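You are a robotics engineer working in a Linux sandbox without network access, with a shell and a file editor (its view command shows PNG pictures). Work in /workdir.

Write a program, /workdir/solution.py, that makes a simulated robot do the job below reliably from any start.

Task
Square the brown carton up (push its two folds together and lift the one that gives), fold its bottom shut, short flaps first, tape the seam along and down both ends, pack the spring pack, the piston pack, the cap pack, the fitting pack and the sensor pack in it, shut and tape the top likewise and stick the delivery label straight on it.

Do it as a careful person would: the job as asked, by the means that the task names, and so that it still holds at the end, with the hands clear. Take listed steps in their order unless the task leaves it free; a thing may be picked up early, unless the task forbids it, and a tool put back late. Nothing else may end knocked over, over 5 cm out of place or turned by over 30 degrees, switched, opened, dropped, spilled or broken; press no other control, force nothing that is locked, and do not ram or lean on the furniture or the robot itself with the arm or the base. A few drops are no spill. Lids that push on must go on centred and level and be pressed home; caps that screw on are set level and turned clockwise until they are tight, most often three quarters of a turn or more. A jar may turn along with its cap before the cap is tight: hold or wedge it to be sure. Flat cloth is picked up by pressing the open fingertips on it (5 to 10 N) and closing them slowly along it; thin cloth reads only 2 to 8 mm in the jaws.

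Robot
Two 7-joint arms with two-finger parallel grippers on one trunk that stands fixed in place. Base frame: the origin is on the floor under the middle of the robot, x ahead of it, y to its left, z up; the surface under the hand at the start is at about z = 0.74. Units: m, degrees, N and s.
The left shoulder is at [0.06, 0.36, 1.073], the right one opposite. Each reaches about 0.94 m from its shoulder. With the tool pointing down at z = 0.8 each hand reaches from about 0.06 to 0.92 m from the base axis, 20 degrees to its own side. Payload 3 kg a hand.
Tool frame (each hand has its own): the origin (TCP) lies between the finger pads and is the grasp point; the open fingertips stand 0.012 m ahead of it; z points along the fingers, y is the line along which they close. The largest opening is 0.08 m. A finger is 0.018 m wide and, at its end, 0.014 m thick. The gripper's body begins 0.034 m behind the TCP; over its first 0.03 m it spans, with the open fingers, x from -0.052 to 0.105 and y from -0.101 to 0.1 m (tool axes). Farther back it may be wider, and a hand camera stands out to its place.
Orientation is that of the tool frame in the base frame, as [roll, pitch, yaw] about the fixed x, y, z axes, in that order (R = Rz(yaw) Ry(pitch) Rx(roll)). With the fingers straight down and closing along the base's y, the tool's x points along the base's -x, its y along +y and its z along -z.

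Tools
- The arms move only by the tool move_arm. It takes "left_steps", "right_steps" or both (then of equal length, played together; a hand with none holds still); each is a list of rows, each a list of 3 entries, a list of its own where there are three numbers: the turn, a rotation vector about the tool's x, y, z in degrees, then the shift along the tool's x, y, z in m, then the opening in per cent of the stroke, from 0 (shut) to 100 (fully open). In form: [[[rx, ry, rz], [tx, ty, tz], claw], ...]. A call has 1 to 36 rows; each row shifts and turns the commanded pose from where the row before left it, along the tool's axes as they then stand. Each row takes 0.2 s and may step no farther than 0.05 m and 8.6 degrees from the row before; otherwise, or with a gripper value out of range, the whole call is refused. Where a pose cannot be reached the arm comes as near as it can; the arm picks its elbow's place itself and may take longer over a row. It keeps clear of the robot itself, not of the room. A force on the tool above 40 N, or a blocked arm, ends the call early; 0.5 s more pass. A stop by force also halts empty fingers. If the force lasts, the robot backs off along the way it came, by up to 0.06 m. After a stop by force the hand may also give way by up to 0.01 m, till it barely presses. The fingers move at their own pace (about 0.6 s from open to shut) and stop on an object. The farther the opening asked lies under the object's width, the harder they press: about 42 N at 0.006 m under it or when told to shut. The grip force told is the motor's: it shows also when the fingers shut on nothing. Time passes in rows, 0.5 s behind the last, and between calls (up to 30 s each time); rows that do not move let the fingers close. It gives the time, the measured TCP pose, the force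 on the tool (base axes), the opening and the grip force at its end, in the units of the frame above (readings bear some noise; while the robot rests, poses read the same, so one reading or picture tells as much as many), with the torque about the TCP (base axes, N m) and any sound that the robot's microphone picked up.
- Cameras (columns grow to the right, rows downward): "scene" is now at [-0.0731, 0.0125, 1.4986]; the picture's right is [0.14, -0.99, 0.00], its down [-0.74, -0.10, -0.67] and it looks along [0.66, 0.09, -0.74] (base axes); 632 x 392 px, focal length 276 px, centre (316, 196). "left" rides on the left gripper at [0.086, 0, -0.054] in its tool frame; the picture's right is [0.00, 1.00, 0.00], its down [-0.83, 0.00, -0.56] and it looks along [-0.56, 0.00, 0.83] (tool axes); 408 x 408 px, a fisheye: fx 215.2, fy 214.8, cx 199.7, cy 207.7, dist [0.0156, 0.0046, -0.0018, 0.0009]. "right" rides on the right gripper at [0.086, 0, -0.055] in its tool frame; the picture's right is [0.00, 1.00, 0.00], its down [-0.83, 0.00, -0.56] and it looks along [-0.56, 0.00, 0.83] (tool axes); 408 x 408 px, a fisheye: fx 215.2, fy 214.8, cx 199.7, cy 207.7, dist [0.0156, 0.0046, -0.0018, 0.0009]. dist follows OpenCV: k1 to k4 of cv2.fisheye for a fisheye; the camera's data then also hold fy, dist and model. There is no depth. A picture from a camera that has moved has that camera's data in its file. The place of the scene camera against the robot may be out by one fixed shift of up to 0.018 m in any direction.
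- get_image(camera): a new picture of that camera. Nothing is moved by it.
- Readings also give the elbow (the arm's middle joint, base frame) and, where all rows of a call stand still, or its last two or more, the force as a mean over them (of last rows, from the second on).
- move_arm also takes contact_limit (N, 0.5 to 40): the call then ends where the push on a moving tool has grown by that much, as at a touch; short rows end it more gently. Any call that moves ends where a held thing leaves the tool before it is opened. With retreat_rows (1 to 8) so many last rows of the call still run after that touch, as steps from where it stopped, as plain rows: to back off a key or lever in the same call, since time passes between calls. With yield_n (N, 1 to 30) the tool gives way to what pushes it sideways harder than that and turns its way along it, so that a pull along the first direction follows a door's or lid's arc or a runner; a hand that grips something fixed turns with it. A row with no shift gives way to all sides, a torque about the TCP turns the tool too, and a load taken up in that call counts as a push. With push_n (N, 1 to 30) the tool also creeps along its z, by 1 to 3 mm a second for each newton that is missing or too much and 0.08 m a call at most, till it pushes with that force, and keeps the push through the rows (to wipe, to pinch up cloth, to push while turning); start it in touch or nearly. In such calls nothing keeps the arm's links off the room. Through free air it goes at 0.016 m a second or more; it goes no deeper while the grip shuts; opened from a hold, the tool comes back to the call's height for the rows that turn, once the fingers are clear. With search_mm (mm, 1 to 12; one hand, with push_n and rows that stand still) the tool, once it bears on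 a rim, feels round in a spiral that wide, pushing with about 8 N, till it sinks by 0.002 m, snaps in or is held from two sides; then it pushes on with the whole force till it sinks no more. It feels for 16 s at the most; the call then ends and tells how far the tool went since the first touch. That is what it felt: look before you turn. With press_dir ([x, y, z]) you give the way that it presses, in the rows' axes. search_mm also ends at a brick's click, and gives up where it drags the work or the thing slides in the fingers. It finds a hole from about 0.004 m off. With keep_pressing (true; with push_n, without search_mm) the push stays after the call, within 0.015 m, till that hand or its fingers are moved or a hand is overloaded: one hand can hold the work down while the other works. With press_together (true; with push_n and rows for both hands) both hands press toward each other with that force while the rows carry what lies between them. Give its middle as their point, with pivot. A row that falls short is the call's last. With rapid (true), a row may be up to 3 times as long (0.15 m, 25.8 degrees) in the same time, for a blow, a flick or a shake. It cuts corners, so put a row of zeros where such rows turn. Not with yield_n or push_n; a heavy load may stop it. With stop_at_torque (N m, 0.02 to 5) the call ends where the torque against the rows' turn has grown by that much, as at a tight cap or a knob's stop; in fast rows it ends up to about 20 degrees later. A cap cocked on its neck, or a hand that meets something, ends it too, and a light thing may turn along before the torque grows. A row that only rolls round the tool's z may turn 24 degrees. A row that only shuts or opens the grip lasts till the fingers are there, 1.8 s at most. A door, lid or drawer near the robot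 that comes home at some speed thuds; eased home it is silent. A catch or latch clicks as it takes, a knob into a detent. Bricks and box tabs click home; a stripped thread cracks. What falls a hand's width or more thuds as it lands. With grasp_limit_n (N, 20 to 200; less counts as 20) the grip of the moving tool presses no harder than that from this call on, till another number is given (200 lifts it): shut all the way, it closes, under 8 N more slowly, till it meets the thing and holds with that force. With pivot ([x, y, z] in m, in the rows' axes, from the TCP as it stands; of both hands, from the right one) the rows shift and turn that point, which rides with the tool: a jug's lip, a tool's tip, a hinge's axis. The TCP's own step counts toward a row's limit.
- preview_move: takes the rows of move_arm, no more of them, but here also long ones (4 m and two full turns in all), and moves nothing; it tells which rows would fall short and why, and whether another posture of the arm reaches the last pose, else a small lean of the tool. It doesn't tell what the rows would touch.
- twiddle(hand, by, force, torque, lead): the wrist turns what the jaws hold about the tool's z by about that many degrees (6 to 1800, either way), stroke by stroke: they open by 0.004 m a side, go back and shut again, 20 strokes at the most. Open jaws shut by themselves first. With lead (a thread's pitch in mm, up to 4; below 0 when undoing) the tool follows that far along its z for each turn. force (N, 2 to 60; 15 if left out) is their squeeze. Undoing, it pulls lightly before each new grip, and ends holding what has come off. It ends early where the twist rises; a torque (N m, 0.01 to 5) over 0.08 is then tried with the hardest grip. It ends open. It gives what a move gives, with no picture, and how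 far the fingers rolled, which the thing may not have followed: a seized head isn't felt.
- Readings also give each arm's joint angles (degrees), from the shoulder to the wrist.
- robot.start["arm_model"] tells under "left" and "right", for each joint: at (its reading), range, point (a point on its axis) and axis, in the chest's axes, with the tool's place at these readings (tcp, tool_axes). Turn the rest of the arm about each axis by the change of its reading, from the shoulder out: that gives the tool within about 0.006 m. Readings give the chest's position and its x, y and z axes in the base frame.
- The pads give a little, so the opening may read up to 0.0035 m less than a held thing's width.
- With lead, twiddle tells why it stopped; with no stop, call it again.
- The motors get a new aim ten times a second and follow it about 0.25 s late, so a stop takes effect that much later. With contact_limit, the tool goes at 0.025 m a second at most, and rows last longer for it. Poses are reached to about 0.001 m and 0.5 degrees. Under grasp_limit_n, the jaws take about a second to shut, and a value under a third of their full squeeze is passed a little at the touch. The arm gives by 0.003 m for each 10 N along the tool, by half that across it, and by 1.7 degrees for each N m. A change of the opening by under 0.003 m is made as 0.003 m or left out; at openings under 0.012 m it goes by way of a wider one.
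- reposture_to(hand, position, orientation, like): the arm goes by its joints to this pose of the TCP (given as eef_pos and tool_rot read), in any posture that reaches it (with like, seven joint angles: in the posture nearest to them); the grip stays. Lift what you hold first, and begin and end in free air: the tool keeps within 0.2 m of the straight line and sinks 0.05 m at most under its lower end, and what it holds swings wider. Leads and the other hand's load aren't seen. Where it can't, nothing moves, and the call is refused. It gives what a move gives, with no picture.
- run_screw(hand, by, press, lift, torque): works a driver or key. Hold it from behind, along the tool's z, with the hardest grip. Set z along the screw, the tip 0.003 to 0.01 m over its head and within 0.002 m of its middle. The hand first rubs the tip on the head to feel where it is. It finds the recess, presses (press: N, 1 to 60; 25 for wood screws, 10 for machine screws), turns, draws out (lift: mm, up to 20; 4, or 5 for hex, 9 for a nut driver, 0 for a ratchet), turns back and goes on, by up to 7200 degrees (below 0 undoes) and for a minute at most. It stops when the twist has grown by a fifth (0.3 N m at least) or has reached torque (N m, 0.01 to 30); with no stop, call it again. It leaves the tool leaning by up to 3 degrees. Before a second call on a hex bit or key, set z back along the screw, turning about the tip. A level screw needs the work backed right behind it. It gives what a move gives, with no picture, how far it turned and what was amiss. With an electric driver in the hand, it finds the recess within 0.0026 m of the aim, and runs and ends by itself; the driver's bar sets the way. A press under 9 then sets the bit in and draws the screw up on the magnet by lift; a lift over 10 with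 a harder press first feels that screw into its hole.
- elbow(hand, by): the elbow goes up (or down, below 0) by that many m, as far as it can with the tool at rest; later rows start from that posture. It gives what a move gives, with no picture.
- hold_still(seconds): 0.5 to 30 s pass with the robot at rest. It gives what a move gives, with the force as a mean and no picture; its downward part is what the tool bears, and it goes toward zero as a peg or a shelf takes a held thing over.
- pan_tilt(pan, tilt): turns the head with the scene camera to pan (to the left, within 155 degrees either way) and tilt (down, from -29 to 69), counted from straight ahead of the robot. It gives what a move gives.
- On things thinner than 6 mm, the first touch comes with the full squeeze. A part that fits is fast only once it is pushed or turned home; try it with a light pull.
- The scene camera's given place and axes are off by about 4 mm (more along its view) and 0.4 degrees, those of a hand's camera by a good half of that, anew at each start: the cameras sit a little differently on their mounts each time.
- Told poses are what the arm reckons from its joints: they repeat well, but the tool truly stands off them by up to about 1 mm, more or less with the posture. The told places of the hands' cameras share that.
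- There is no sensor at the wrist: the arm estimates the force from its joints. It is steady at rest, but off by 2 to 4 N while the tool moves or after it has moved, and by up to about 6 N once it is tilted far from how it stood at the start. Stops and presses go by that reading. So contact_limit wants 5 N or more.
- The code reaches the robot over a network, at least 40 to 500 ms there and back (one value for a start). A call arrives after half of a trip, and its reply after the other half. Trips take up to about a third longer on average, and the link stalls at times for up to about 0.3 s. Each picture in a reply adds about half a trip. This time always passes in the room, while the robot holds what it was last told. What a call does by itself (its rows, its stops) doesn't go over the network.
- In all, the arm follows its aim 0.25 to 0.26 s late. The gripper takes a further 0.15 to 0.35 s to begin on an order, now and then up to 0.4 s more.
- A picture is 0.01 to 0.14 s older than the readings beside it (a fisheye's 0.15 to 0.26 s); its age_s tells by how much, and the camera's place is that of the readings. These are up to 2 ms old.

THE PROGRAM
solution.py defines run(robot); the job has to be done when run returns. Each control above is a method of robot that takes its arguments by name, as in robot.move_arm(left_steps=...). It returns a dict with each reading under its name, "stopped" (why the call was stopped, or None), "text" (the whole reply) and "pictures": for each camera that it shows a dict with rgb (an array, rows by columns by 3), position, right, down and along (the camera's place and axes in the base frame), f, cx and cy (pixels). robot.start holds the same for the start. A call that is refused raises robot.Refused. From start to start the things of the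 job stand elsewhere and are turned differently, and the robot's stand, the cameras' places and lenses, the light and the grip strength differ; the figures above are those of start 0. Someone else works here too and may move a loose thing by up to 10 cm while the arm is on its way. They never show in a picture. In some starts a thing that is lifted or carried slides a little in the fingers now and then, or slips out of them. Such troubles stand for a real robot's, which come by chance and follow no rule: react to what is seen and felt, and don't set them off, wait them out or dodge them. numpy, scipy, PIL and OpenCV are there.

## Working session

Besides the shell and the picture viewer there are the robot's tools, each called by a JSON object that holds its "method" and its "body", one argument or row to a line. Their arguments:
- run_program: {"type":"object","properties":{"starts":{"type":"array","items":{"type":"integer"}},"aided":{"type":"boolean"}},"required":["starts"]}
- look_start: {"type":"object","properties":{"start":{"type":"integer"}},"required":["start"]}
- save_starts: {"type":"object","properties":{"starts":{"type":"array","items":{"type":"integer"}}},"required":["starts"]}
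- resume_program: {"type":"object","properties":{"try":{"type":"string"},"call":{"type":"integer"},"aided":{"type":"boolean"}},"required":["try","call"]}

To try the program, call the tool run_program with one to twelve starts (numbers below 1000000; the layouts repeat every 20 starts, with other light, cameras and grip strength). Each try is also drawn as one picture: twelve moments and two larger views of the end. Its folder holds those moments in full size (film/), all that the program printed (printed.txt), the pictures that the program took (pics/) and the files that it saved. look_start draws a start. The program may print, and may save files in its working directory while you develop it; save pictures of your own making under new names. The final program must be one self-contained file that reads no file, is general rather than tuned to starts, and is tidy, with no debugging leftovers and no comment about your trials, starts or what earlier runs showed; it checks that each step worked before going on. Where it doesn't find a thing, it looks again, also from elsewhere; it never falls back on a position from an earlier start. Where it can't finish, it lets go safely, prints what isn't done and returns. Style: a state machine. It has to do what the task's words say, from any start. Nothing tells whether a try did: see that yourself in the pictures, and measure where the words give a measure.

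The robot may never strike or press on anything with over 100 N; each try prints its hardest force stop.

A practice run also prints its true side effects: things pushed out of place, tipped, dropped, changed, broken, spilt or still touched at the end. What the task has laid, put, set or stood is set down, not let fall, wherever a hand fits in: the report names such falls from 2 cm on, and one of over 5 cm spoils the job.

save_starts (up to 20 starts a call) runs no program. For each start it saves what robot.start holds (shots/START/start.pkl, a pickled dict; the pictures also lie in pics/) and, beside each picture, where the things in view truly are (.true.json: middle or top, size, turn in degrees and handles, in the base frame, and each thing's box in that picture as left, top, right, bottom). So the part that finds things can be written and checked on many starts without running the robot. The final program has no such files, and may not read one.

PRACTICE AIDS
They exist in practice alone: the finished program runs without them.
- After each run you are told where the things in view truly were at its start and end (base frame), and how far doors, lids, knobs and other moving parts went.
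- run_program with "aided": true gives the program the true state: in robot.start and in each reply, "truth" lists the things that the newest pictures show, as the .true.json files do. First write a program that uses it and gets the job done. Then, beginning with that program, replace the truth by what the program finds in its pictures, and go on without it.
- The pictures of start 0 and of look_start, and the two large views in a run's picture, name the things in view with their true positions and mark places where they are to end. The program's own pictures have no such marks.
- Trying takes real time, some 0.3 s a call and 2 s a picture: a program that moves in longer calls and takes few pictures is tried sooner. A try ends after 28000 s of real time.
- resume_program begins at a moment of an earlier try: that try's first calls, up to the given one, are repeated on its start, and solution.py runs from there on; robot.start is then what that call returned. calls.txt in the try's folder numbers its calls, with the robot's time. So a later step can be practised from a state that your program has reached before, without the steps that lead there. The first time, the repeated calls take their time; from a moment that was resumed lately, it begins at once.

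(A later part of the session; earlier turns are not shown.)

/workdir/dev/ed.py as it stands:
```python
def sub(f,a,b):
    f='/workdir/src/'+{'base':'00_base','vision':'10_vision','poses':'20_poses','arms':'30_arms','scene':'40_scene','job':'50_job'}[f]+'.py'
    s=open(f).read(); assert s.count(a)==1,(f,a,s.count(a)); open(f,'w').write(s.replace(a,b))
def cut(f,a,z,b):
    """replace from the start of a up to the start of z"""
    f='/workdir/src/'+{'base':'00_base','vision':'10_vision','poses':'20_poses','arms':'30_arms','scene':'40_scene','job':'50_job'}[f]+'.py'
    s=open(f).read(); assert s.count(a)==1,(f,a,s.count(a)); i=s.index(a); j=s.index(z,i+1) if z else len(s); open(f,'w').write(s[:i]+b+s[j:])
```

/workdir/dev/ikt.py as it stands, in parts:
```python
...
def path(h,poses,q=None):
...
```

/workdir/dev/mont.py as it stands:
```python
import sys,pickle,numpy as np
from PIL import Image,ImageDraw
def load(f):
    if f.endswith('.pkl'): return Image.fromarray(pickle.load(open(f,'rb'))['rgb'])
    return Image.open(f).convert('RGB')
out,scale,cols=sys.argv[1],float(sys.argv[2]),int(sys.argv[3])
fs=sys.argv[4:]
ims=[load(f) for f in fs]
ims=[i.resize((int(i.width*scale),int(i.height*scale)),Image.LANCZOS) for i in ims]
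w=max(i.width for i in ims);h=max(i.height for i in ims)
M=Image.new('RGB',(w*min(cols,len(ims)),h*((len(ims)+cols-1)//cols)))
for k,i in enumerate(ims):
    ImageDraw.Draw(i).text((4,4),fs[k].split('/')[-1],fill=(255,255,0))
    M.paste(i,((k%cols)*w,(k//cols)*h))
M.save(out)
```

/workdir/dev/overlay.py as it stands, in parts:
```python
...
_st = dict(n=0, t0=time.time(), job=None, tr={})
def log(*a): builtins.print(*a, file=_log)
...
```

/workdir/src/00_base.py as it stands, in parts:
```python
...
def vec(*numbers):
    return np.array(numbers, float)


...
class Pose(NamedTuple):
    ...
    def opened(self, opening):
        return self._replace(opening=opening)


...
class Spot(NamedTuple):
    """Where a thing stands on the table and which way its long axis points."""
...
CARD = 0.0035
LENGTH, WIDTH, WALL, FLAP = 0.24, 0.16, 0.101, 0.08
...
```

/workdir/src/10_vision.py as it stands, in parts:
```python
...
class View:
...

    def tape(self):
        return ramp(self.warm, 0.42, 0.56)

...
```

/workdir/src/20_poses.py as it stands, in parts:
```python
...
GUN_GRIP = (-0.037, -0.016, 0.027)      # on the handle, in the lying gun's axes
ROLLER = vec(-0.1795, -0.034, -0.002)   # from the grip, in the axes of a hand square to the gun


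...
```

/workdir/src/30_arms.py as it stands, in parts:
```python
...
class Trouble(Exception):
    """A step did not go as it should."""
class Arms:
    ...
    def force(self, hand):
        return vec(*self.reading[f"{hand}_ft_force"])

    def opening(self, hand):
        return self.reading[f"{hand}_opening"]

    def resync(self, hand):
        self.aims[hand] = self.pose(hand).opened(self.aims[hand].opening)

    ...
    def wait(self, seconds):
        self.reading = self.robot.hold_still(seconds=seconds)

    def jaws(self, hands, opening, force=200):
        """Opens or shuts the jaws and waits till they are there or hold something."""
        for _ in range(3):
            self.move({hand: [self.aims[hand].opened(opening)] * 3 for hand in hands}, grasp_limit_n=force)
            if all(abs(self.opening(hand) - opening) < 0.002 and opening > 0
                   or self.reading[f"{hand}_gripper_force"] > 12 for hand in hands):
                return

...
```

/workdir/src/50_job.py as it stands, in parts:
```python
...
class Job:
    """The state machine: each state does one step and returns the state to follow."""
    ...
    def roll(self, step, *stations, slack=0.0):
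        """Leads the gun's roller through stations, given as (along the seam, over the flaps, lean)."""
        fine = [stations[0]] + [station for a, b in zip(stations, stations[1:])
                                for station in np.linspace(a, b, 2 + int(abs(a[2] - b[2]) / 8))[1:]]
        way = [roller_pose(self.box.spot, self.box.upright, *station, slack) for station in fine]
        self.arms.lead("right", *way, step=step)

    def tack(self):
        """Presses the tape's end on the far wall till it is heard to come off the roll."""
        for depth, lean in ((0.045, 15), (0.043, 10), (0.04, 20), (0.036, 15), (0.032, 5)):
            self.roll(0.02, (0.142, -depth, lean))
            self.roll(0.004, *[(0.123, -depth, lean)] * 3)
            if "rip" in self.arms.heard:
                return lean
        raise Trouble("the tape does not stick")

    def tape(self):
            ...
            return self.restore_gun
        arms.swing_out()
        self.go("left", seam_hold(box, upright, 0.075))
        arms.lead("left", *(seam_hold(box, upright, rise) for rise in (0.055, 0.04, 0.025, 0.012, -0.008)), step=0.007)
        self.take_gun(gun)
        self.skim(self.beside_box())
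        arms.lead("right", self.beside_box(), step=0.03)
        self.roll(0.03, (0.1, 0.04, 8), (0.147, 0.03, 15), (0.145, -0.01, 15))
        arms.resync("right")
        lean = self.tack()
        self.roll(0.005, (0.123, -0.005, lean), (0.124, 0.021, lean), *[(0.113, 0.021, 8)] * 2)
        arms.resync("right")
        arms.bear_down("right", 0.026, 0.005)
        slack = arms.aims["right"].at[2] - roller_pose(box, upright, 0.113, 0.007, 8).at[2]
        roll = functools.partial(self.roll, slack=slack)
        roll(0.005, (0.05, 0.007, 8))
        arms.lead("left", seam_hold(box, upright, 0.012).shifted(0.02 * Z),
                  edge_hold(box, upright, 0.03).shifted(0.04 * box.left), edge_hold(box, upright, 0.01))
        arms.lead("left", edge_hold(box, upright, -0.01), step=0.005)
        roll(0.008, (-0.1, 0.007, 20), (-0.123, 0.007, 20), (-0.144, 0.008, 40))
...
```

```bash
cd /workdir; for d in runs/07[4589]_* runs/081_* runs/083_*; do grep -m1 "take_handle>grip>jaws" $d/log.txt | grep -o "/[0-9]*N" | tr -d '/N'; done | sort -n | tr '\n' ' '; echo; ls runs/083_start205/snap* | tr '\n' ' '; ./lg 083_start205 176 193 | cut -c1-170
```

```text
20 20 20 21 21 22 22 23 24 24 24 25 26 26 27 27 28 28 28 29 31 31 31 32 32 32 34 34 35 35 35 35 36 36 38 38 40 40 41 43 43 43 44 44 44 
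runs/083_start205/snap000.pkl runs/083_start205/snap008.pkl runs/083_start205/snap021.pkl runs/083_start205/snap034.pkl runs/083_start205/snap037.pkl runs/083_start205/snap050.pkl runs/083_start205/snap060.pkl runs/083_start205/snap073.pkl runs/083_start205/snap083.pkl runs/083_start205/snap092.pkl runs/083_start205/snap096.pkl runs/083_start205/snap103.pkl runs/083_start205/snap107.pkl runs/083_start205/snap113.pkl runs/083_start205/snap117.pkl runs/083_start205/snap123.pkl runs/083_start205/snap136.pkl runs/083_start205/snap140.pkl runs/083_start205/snap146.pkl runs/083_start205/snap150.pkl runs/083_start205/snap156.pkl runs/083_start205/snap160.pkl runs/083_start205/snap179.pkl runs/083_start205/snap220.pkl runs/083_start205/snap223.pkl runs/083_start205/snap228.pkl runs/083_start205/snap261.pkl runs/083_start205/snap264.pkl runs/083_start205/snap269.pkl runs/083_start205/snap310.pkl runs/083_start205/snap313.pkl runs/083_start205/snap318.pkl # /workdir/runs/083_start205
176 398s go_both>travel:2034 L(473,-124,1140) R(473,-330,1141)
 SEE carton (558,-229)y0.2 (86.5,48.2,40.9,86.0,80.1) q0.95
==== tape (call 179, real 672 s)
180 407s reposture_to swing_out>reposture:2157 R(473,-331,1141)
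181 410s go_both>travel:2157 L(557,-124,925) R(557,-333,925)
182 415s slide_box:2157 L(562,-102,925) R(637,-298,925) C=(630,-276,871)y21t90 C_right_B=88
183 418s go_both>travel:2157 L(481,-134,1140) R(556,-328,1140)
184 424s reposture_to ease>reposture:2157 R(556,-328,1140)
 SEE carton (601,-203)y20.4 (86.8,47.7,40.2,85.9,81.9) q0.93
188 430s go>travel:2159 R(557,-601,936)
 SEE gun (590,-581)y4.9 (1, False)
191 437s reposture_to swing_out>reposture:2162 R(557,-601,937)
192 440s go>travel:2163 L(531,-228,1015)F(-2,3,0)
193 444s :2164 L(532,-230,940)F(1,4,12) miss7/1 C_front_B=88 C_back_B=89 C_right_B=90
```

```bash
cd /workdir && cat > dev/x1.py <<'E'

def _x(job):
    arms = job.arms; _st['n'] = 200
    job.box = job.box._replace(spot=Spot(.601, -.203, 20.4))
    arms.aims['right'] = arms.aims['right'].opened(0.0)
    def note(t):
        arms.wait(0.6)
        log('    ', t, 'o%.2f' % (arms.opening('right') * 1000), 'F%.1f' % ((arms.force('right') - f0) @ job.box.spot.along), arms.heard, arms.reading.get('heard'))
    job.roll(0.02, (0.142, -0.04, 3)); arms.wait(0.6); f0 = arms.force('right')
    for d in (0.012, 0.02, 0.028, 0.036, 0.044, 0.052):
        job.roll(0.004, (0.1355 - d, -0.04, 3)); note(d)
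    job.roll(0.005, (0.1355 - 0.056, -0.005, 3)); note('up')
    job.roll(0.005, (0.125, -0.003, 3), (0.124, 0.021, 8)); note('off')
    raise Halt
Job.tape = _x; _x.__name__ = 'tape'
E
./build resume=083_start205:179 trouble=0 extra=dev/x1.py >/dev/null
```

```text
(no output)
```

{"method": "resume_program", "body": {
  "try": "083_start205",
  "call": 200,
  "aided": true
}}

```text
start 205: the program ran to its end; ended at 492 s after 18 calls; force stops 0; side effects: sp carton back bottom is still touched; sp carton front bottom is still touched; sp gun is still touched; picture: runs/084_start205/film.png
truly, at the start (base frame, m): brown carton middle [0.488, -0.217, 0.742], turned -75.0 degrees; spring pack middle [0.439, -0.04, 0.756], turned 156.0 degrees; brown carton inside top [0.445, -0.228, 0.823], turned -75.0 degrees; piston pack middle [0.486, 0.193, 0.755], turned 164.0 degrees; cap pack middle [0.749, -0.13, 0.761], turned -96.0 degrees; fitting pack middle [0.537, 0.084, 0.755], turned 114.0 degrees; sensor pack middle [0.696, -0.014, 0.758], turned 164.0 degrees; delivery label middle [0.674, 0.149, 0.815], turned -98.0 degrees; label feeder middle [0.7, 0.145, 0.777], turned -98.0 degrees; brown carton back bottom flap middle [0.441, -0.395, 0.751], turned to 0.0 degrees (shut 90.0, open 0.0); brown carton back wall middle [0.529, -0.372, 0.751], turned to 178.0 degrees (shut 90.0, open 0.0); brown carton front bottom flap middle [0.4, -0.24, 0.742], turned to 0.0 degrees (shut 90.0, open 0.0); brown carton left bottom flap middle [0.393, -0.2, 0.748], turned to 0.0 degrees (shut 90.0, open 0.0); brown carton left wall middle [0.478, -0.178, 0.748], turned to 2.0 degrees (shut 90.0, open 0.0); brown carton back top flap middle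 [0.617, -0.348, 0.751], turned to 0.0 degrees (shut 90.0, open 0.0); brown carton front top flap middle [0.576, -0.194, 0.742], turned to 0.0 degrees (shut 90.0, open 0.0)
truly, at the end (base frame, m): brown carton middle [0.628, -0.276, 0.871], turned 20.0 degrees; spring pack middle [0.44, 0.069, 0.756], turned 155.0 degrees; brown carton inside top [0.6, -0.199, 0.916], turned 20.0 degrees; piston pack middle [0.486, 0.193, 0.755], turned 164.0 degrees; cap pack middle [0.819, 0.208, 0.761], turned -97.0 degrees; fitting pack middle [0.54, 0.069, 0.755], turned 144.0 degrees; sensor pack middle [0.758, 0.012, 0.758], turned 75.0 degrees; delivery label middle [0.674, 0.149, 0.815], turned -98.0 degrees; brown carton left bottom flap middle [0.525, -0.228, 0.918], turned to 89.7 degrees (shut 90.0, open 0.0); red tape gun middle [0.748, -0.149, 1.085], turned 13.0 degrees; brown carton left wall middle [0.487, -0.241, 0.871], turned to 88.8 degrees (shut 90.0, open 0.0); brown carton front bottom flap middle [0.614, -0.238, 0.922], turned to 89.5 degrees (shut 90.0, open 0.0); brown carton back bottom flap middle [0.588, -0.16, 0.922], turned to 90.0 degrees (shut 90.0, open 0.0); brown carton back wall middle [0.574, -0.121, 0.871], turned to 91.1 degrees (shut 90.0, open 0.0); brown carton right bottom flap middle [0.677, -0.17, 0.918], turned to 89.7 degrees (shut 90.0, open 0.0); brown carton left top flap middle [0.487, -0.241, 0.784], turned to 0.0 degrees (shut 90.0, open 0.0)
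truly, parts that move: brown carton back bottom flap turns from 90 (shut) to 0 (open) degrees: 0 at the start, -90 to 90 on the way, 90 at the end; brown carton back wall turns from 90 (shut) to 0 (open) degrees: 178 at the start, 45.9 to 178 on the way, 91.1 at the end; brown carton front bottom flap turns from 90 (shut) to 0 (open) degrees: 0 at the start, -90.1 to 89.5 on the way, 89.5 at the end; brown carton left bottom flap turns from 90 (shut) to 0 (open) degrees: 0 at the start, 0 to 90.8 on the way, 89.7 at the end; brown carton left wall turns from 90 (shut) to 0 (open) degrees: 2 at the start, 2 to 134.1 on the way, 88.8 at the end; brown carton back top flap turns from 90 (shut) to 0 (open) degrees: 0 at the start, -2.1 to 1 on the way, 0.3 at the end; brown carton front top flap turns from 90 (shut) to 0 (open) degrees: 0 at the start, -0.4 to 4.6 on the way, -0.1 at the end; brown carton left top flap turns from 90 (shut) to 0 (open) degrees: 0 at the start, 0 to 0 on the way, 0 at the end
[218] halted
[218] real 684 s
```

```bash
cd /workdir && ./lg 084_start205 | cut -c1-170
```

```text
# /workdir/runs/084_start205
201 464s roll:2544 R(757,-144,1067)F(-2,-1,-3) o22.0/20N C=(630,-276,871)y20t90 spring=(440,69,756)y155 piston=(486,193,755)y164 cap=(819,208,761)y-97 fitting=(540,69,755
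202 466s hold_still wait:2544
203 468s roll:2546 R(740,-149,1067)F(2,2,-2) o22.7/20N red_tape_gun=(761,-143,1029)y18t90
204 469s hold_still note>wait:2546
 0.012 o22.70 F4.4 None
205 470s roll:2546 R(733,-152,1067)F(3,1,-2) o23.5/21N {'heard': 'rip'} red_tape_gun=(756,-145,1029)y18t89
206 472s hold_still note>wait:2546
 0.02 o23.50 F5.2 rip None
207 473s roll:2546 R(725,-154,1067) miss2/2 o24.4/20N red_tape_gun=(750,-147,1030)y17t89
208 474s hold_still note>wait:2546
 0.028 o24.40 F4.4 None
209 476s roll:2546 R(718,-158,1067) miss1/2 o25.3/20N red_tape_gun=(744,-149,1031)y16t88
210 477s hold_still note>wait:2546
 0.036 o25.30 F4.9 None
211 478s roll:2546 R(711,-160,1068)F(5,2,-1) miss2/2 o26.2/20N red_tape_gun=(738,-151,1032)y17t88
212 480s hold_still note>wait:2546
 0.044 o26.20 F7.1 None
213 481s roll:2546 R(704,-163,1068)F(5,3,-1) miss2/2 o27.4/20N C=(628,-276,872)y20t90 red_tape_gun=(733,-154,1033)y17t88
214 482s hold_still note>wait:2546
 0.052 o27.40 F7.3 None
215 485s roll:2547 R(700,-165,1102)F(2,0,-3) miss2/2 o27.6/21N {'heard': 'rip'} red_tape_gun=(729,-156,1067)y14t87
216 486s hold_still note>wait:2547
 up o27.60 F4.3 rip None
217 490s roll:2548 R(725,-155,1129) o22.0/20N red_tape_gun=(748,-149,1085)y13t89
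218 492s hold_still note>wait:2548
 off o22.00 F1.3 None
!!!! halted
!!!! real 684 s
```

```bash
cd /workdir && python3 - <<'E'
import sys; sys.path.insert(0,'dev')
from ed import *
cut('job','    def tack(self):','    def tape(self):','''    def tape_far_end(self):
        """Presses the tape's end on the far wall till it is heard to come off the roll, and runs it up.

        The gun gives way in the jaws; the weaker they are, the farther the roller is led into the wall.
        """
        touching = LENGTH / 2 + CARD + ROLLER_RADIUS
        push = np.interp(self.arms.grip_force("right"), [20, 40], [0.028, 0.014]) + 0.005 * self.entries["strips"]
        for depth, gun_lean in ((0.044, 16), (0.042, 13), (0.039, 13), (0.035, 10)):
            lean = gun_lean + math.degrees(push / ROLLER[0])
            self.roll(0.02, (0.142, -depth, gun_lean))
            self.roll(0.004, *[(touching - push, -depth, lean)] * 3)
            if "rip" in self.arms.heard:
                self.roll(0.005, (touching - push - 0.004, -0.002, lean), (touching - push, 0.004, lean),
                          (0.123, 0.01, lean), (0.124, 0.021, 8))
                return
            push += 0.004
        raise Trouble("the tape does not stick")

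''')
sub('job','''        arms.resync("right")
        lean = self.tack()
        self.roll(0.005, (0.123, -0.005, lean), (0.124, 0.021, lean), *[(0.113, 0.021, 8)] * 2)
''','''        arms.resync("right")
        self.tape_far_end()
        self.roll(0.005, *[(0.113, 0.021, 8)] * 2)
''')
sub('poses','''
ROLLER = vec(''','''
ROLLER_RADIUS = 0.012
ROLLER = vec(''')
sub('arms','''    def resync(self''','''    def grip_force(self, hand):
        return self.reading[f"{hand}_gripper_force"]

    def resync(self''')
sub('arms','''or self.reading[f"{hand}_gripper_force"] > 12 for''','''or self.grip_force(hand) > 12 for''')
E
grep -n "def jaws" -A9 src/30_arms.py; ./build resume=083_start205:179 trouble=0 halt="name=='turn_over' or name=='tape' and job.entries['strips']>0" >/dev/null
```

```text
127:    def jaws(self, hands, opening, force=200):
128-        """Opens or shuts the jaws and waits till they are there or hold something."""
129-        for _ in range(3):
130-            self.move({hand: [self.aims[hand].opened(opening)] * 3 for hand in hands}, grasp_limit_n=force)
131-            if all(abs(self.opening(hand) - opening) < 0.002 and opening > 0
132-                   or self.grip_force(hand) > 12 for hand in hands):
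133-                return
134-
135-    def grip(self, hands, size, tolerance, force=200):
136-        self.jaws(hands, 0.0, force)
```

{"method": "resume_program", "body": {
  "try": "083_start205",
  "call": 179,
  "aided": true
}}

```text
start 205: the program ran to its end; ended at 554 s after 56 calls; force stops 0; side effects: none; picture: runs/085_start205/film.png
truly, at the start (base frame, m): brown carton middle [0.488, -0.217, 0.742], turned -75.0 degrees; spring pack middle [0.439, -0.04, 0.756], turned 156.0 degrees; brown carton inside top [0.445, -0.228, 0.823], turned -75.0 degrees; piston pack middle [0.486, 0.193, 0.755], turned 164.0 degrees; cap pack middle [0.749, -0.13, 0.761], turned -96.0 degrees; fitting pack middle [0.537, 0.084, 0.755], turned 114.0 degrees; sensor pack middle [0.696, -0.014, 0.758], turned 164.0 degrees; delivery label middle [0.674, 0.149, 0.815], turned -98.0 degrees; label feeder middle [0.7, 0.145, 0.777], turned -98.0 degrees; brown carton back bottom flap middle [0.441, -0.395, 0.751], turned to 0.0 degrees (shut 90.0, open 0.0); brown carton back wall middle [0.529, -0.372, 0.751], turned to 178.0 degrees (shut 90.0, open 0.0); brown carton front bottom flap middle [0.4, -0.24, 0.742], turned to 0.0 degrees (shut 90.0, open 0.0); brown carton left bottom flap middle [0.393, -0.2, 0.748], turned to 0.0 degrees (shut 90.0, open 0.0); brown carton left wall middle [0.478, -0.178, 0.748], turned to 2.0 degrees (shut 90.0, open 0.0); brown carton back top flap middle [0.617, -0.348, 0.751], turned to 0.0 degrees (shut 90.0, open 0.0); brown carton front top flap middle [0.576, -0.194, 0.742], turned to 0.0 degrees (shut 90.0, open 0.0)
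truly, at the end (base frame, m): brown carton middle [0.629, -0.275, 0.871], turned 21.0 degrees; spring pack middle [0.44, 0.069, 0.756], turned 155.0 degrees; brown carton inside top [0.6, -0.199, 0.916], turned 21.0 degrees; piston pack middle [0.486, 0.193, 0.755], turned 164.0 degrees; cap pack middle [0.819, 0.208, 0.761], turned -97.0 degrees; fitting pack middle [0.54, 0.069, 0.755], turned 144.0 degrees; sensor pack middle [0.758, 0.012, 0.758], turned 75.0 degrees; delivery label middle [0.674, 0.149, 0.815], turned -98.0 degrees; brown carton front bottom flap middle [0.615, -0.237, 0.922], turned to 90.2 degrees (shut 90.0, open 0.0); brown carton left bottom flap middle [0.527, -0.229, 0.918], turned to 89.9 degrees (shut 90.0, open 0.0); brown carton back bottom flap middle [0.59, -0.158, 0.922], turned to 90.2 degrees (shut 90.0, open 0.0); brown carton left wall middle [0.489, -0.242, 0.871], turned to 87.7 degrees (shut 90.0, open 0.0); brown carton back wall middle [0.576, -0.121, 0.871], turned to 92.3 degrees (shut 90.0, open 0.0); brown carton front top flap middle [0.629, -0.275, 0.78], turned to 0.4 degrees (shut 90.0, open 0.0); brown carton left top flap middle [0.489, -0.242, 0.784], turned to 0.0 degrees (shut 90.0, open 0.0); label feeder middle [0.7, 0.145, 0.777], turned -98.0 degrees
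truly, parts that move: brown carton back bottom flap turns from 90 (shut) to 0 (open) degrees: 0 at the start, -90 to 90.3 on the way, 90.2 at the end; brown carton back wall turns from 90 (shut) to 0 (open) degrees: 178 at the start, 45.9 to 178 on the way, 92.3 at the end; brown carton front bottom flap turns from 90 (shut) to 0 (open) degrees: 0 at the start, -90.1 to 90.3 on the way, 90.2 at the end; brown carton left bottom flap turns from 90 (shut) to 0 (open) degrees: 0 at the start, 0 to 90.8 on the way, 89.9 at the end; brown carton left wall turns from 90 (shut) to 0 (open) degrees: 2 at the start, 2 to 134.1 on the way, 87.7 at the end; brown carton back top flap turns from 90 (shut) to 0 (open) degrees: 0 at the start, -2.1 to 1 on the way, 0.6 at the end; brown carton front top flap turns from 90 (shut) to 0 (open) degrees: 0 at the start, -0.4 to 4.6 on the way, 0.4 at the end; brown carton left top flap turns from 90 (shut) to 0 (open) degrees: 0 at the start, 0 to 0 on the way, 0 at the end
[235] halted
[235] real 816 s
```

```bash
cd /workdir && ./lg 085_start205 200 235 | cut -c1-150 | grep -v "go>\|return_gun\|go_both"; python3 dev/ends.py 085_start205; ./st 083_start211; ./lg 083_start211 0 62 | grep "SEE\|SURVEY\|====\|drag" | cut -c1-170
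```

```text
# /workdir/runs/085_start205
200 462s roll:2181 R(722,-154,1098)F(-2,-2,-3) o22.0/20N red_tape_gun=(748,-146,1064)y19t90
201 463s tape_far_end>roll:2183 R(716,-157,1063) o22.0/20N red_tape_gun=(743,-149,1030)y21t90
202 465s tape_far_end>roll:2183 R(713,-158,1065)F(3,2,-4) miss2/2 o24.1/20N {'heard': 'rip'} red_tape_gun=(739,-150,1030)y21t90
203 469s tape_far_end>roll:2183 R(723,-155,1129)F(-1,-1,-5) o22.0/20N {'heard': 'rip'} red_tape_gun=(745,-148,1089)y19t90
204 471s roll:2184 R(713,-159,1129)F(-1,-2,-4) o22.0/20N red_tape_gun=(735,-152,1089)y18t90
205 472s bear_down:2186 R(712,-158,1125)F(-0,-2,-3) o22.0/20N red_tape_gun=(735,-152,1085)y18t90
206 474s bear_down:2186 R(713,-159,1123)F(-1,-2,3) o22.0/20N {'heard': 'rip'} red_tape_gun=(735,-152,1083)y18t90 C_front_B=90
207 475s bear_down:2186 R(712,-158,1123)F(-1,-2,10) miss5/0 o22.0/20N
208 479s roll:2189 R(654,-179,1122)F(1,0,11) miss4/1 o22.0/20N {'heard': 'rip, rip'} red_tape_gun=(677,-173,1083)y19t90
209 483s :2190 L(598,-137,952)
210 485s :2192 L(598,-138,939)F(-2,2,15) miss8/1 red_tape_gun=(676,-173,1083)y17t89
211 493s roll:2193 R(396,-276,1102) o22.0/20N {'heard': 'rip, rip, rip, rip'} red_tape_gun=(433,-265,1077)y20t90
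212 494s roll:2193 R(378,-284,1095) o22.0/20N red_tape_gun=(417,-272,1074)y20t90
213 498s roll:2194 R(301,-312,971)F(-1,-2,-2) o22.0/20N red_tape_gun=(343,-299,983)y20t90
214 501s roll:2195 R(312,-309,939)F(-5,-2,-2) o22.3/20N {'heard': 'rip, rip'} C=(630,-276,871)y21t90 red_tape_gun=(355,-296,949)y19t90
215 505s roll:2196 R(369,-288,1032)F(-2,-0,-4) o22.3/20N red_tape_gun=(407,-276,1010)y19t89
216 507s :2198 R(417,-418,1031) miss2/0 o22.3/20N {'heard': 'snap'} red_tape_gun=(456,-407,1009)y19t89
217 508s :2199 L(597,-137,981)
==== check_seam (call 222, real 772 s)
224 533s reposture_to ease>reposture:2206 R(554,-331,1140)
 SEE carton (602,-202)y21.2 (86.0,91.4,86.9,90.2,90.1) q0.91
     C_right_wall=88
 SEE tape (1.00,1.00,1.00)
==== turn_over (call 235, real 816 s)
!!!! halted
!!!! real 816 s
runs/083_start211:  survey:0 clear:8,21,31,44,54 align:54,63,72 crack:76 align:83 square:87 align:93 stand:97 splay:103 crease:121 crease:131 shut:141 tape:156 TROUBLE restore_gun:180 check_seam:183 tape:188 check_seam:224 (1.00,1.00,1.00) turn_over:236 splay:254 pack:271,286,301,316,326 TROUBLE pack:331 TROUBLE pack:336
==== survey (call 0, real 0 s)
 SEE gun (646,-627)y5.6 (1, False)
 SEE label (770,33)y-0.3
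 SEE spring pack (520,-17)y174.9 0.032
 SEE piston pack (496,160)y98.8 0.03
 SEE fitting pack (822,-123)y80.4 0.03
 SEE sensor pack (642,114)y92.4 0.036
 SEE cap pack (623,22)y114.8 0.042
 SURVEY True (891,-354)y4.0 (590,-295)y0.0 (580,-180)y0.0 (600,-200)y21.0
==== clear (call 8, real 67 s)
 SEE spring pack (519,-14)y171.3 0.032
 SEE spring pack (520,69)y174.9 0.032
==== clear (call 21, real 119 s)
 SEE cap pack (622,27)y114.3 0.042
25 58s drag>press:1873 L(580,26,803)
26 60s drag>press:1873 L(581,26,787) miss6/0 STOP row 1 (left hand): touchi
27 60s drag>press:1873 L(580,26,786)F(0,0,5) miss3/0
28 62s make_room>drag:1873 L(546,26,786)F(2,-0,5) miss3/1 spring=(520,70,756)y174 cap=(588,23,761)y-65
29 64s make_room>drag:1873 L(544,27,914)
 SEE cap pack (586,26)y114.2 0.042
==== clear (call 31, real 141 s)
 SEE cap pack (585,25)y114.4 0.042
 SEE cap pack (579,209)y113.2 0.042
==== clear (call 44, real 178 s)
 SEE fitting pack (821,-120)y79.7 0.03
48 96s drag>press:1873 R(780,-120,791)
49 98s drag>press:1873 R(779,-120,776) miss8/0 STOP row 1 (right hand): touch
50 99s drag>press:1873 R(781,-119,776)F(0,-0,6) miss3/1
51 101s make_room>drag:1873 R(746,-119,776)F(2,-0,5) miss3/1 C=(642,-218,742)y-77 fitting=(785,-119,755)y-100
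52 102s make_room>drag:1873 R(744,-120,902)
 SEE fitting pack (788,-119)y79.3 0.03
==== clear (call 54, real 201 s)
==== align (call 54, real 203 s)
 SEE carton (645,-220)y13.7 (0.3) q0.96
```

View /tmp/m.jpg

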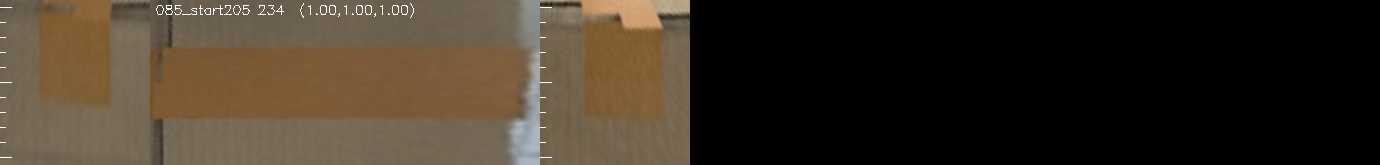

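```bash
cd /workdir; sed -n 330,395p runs/082_start202/calls.txt | awk '{printf "%s:%s:%s ", $1,$2,substr($4,1,3)}'; echo; ls runs/082_start202/pics | grep png | tail -20 | tr '\n' ' '; python3 dev/mont.py /tmp/m.jpg 0.95 4 $(ls runs/082_start202/pics/*left.png | tail -16 | head -12)
```

```text
330:644.3:mov 331:645.5:mov 332:646.2:mov 333:646.3:get 334:650.2:mov 335:651.0:mov 336:651.0:get 337:652.3:mov 338:654.0:mov 339:655.0:mov 340:659.9:mov 341:661.1:mov 342:662.3:mov 343:665.1:mov 344:665.9:mov 345:665.9:get 346:670.4:mov 347:671.1:mov 348:671.2:get 349:676.9:mov 350:677.6:mov 351:677.7:get 352:679.6:mov 353:681.4:mov 354:683.1:mov 355:684.1:mov 356:685.3:mov 357:687.2:mov 358:689.0:mov 359:690.3:mov 360:691.1:mov 361:691.1:get 362:695.1:mov 363:695.8:mov 364:695.9:get 365:697.2:mov 366:698.8:mov 367:699.7:mov 368:704.7:mov 369:705.9:mov 370:707.0:mov 371:709.9:mov 372:710.6:mov 373:710.7:get 374:715.3:mov 375:716.0:mov 376:716.1:get 377:721.2:mov 378:722.0:mov 379:722.1:get 380:726.6:mov 381:727.4:mov 382:727.4:get 383:733.1:mov 384:733.9:mov 385:733.9:get 386:738.4:mov 387:739.2:mov 388:739.3:get 389:745.0:mov 390:745.7:mov 391:745.8:get 392:747.5:mov 393:749.7:mov 394:750.9:mov 395:752.1:mov 
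339_left.png 342_left.png 345_left.png 355_left.png 358_left.png 368_left.png 378_left.png 381_left.png 391_left.png 394_left.png 397_left.png 408_left.png 411_left.png 420_left.png 423_left.png 426_left.png 430_left.png 433_left.png 436_left.png 439_left.png 
```

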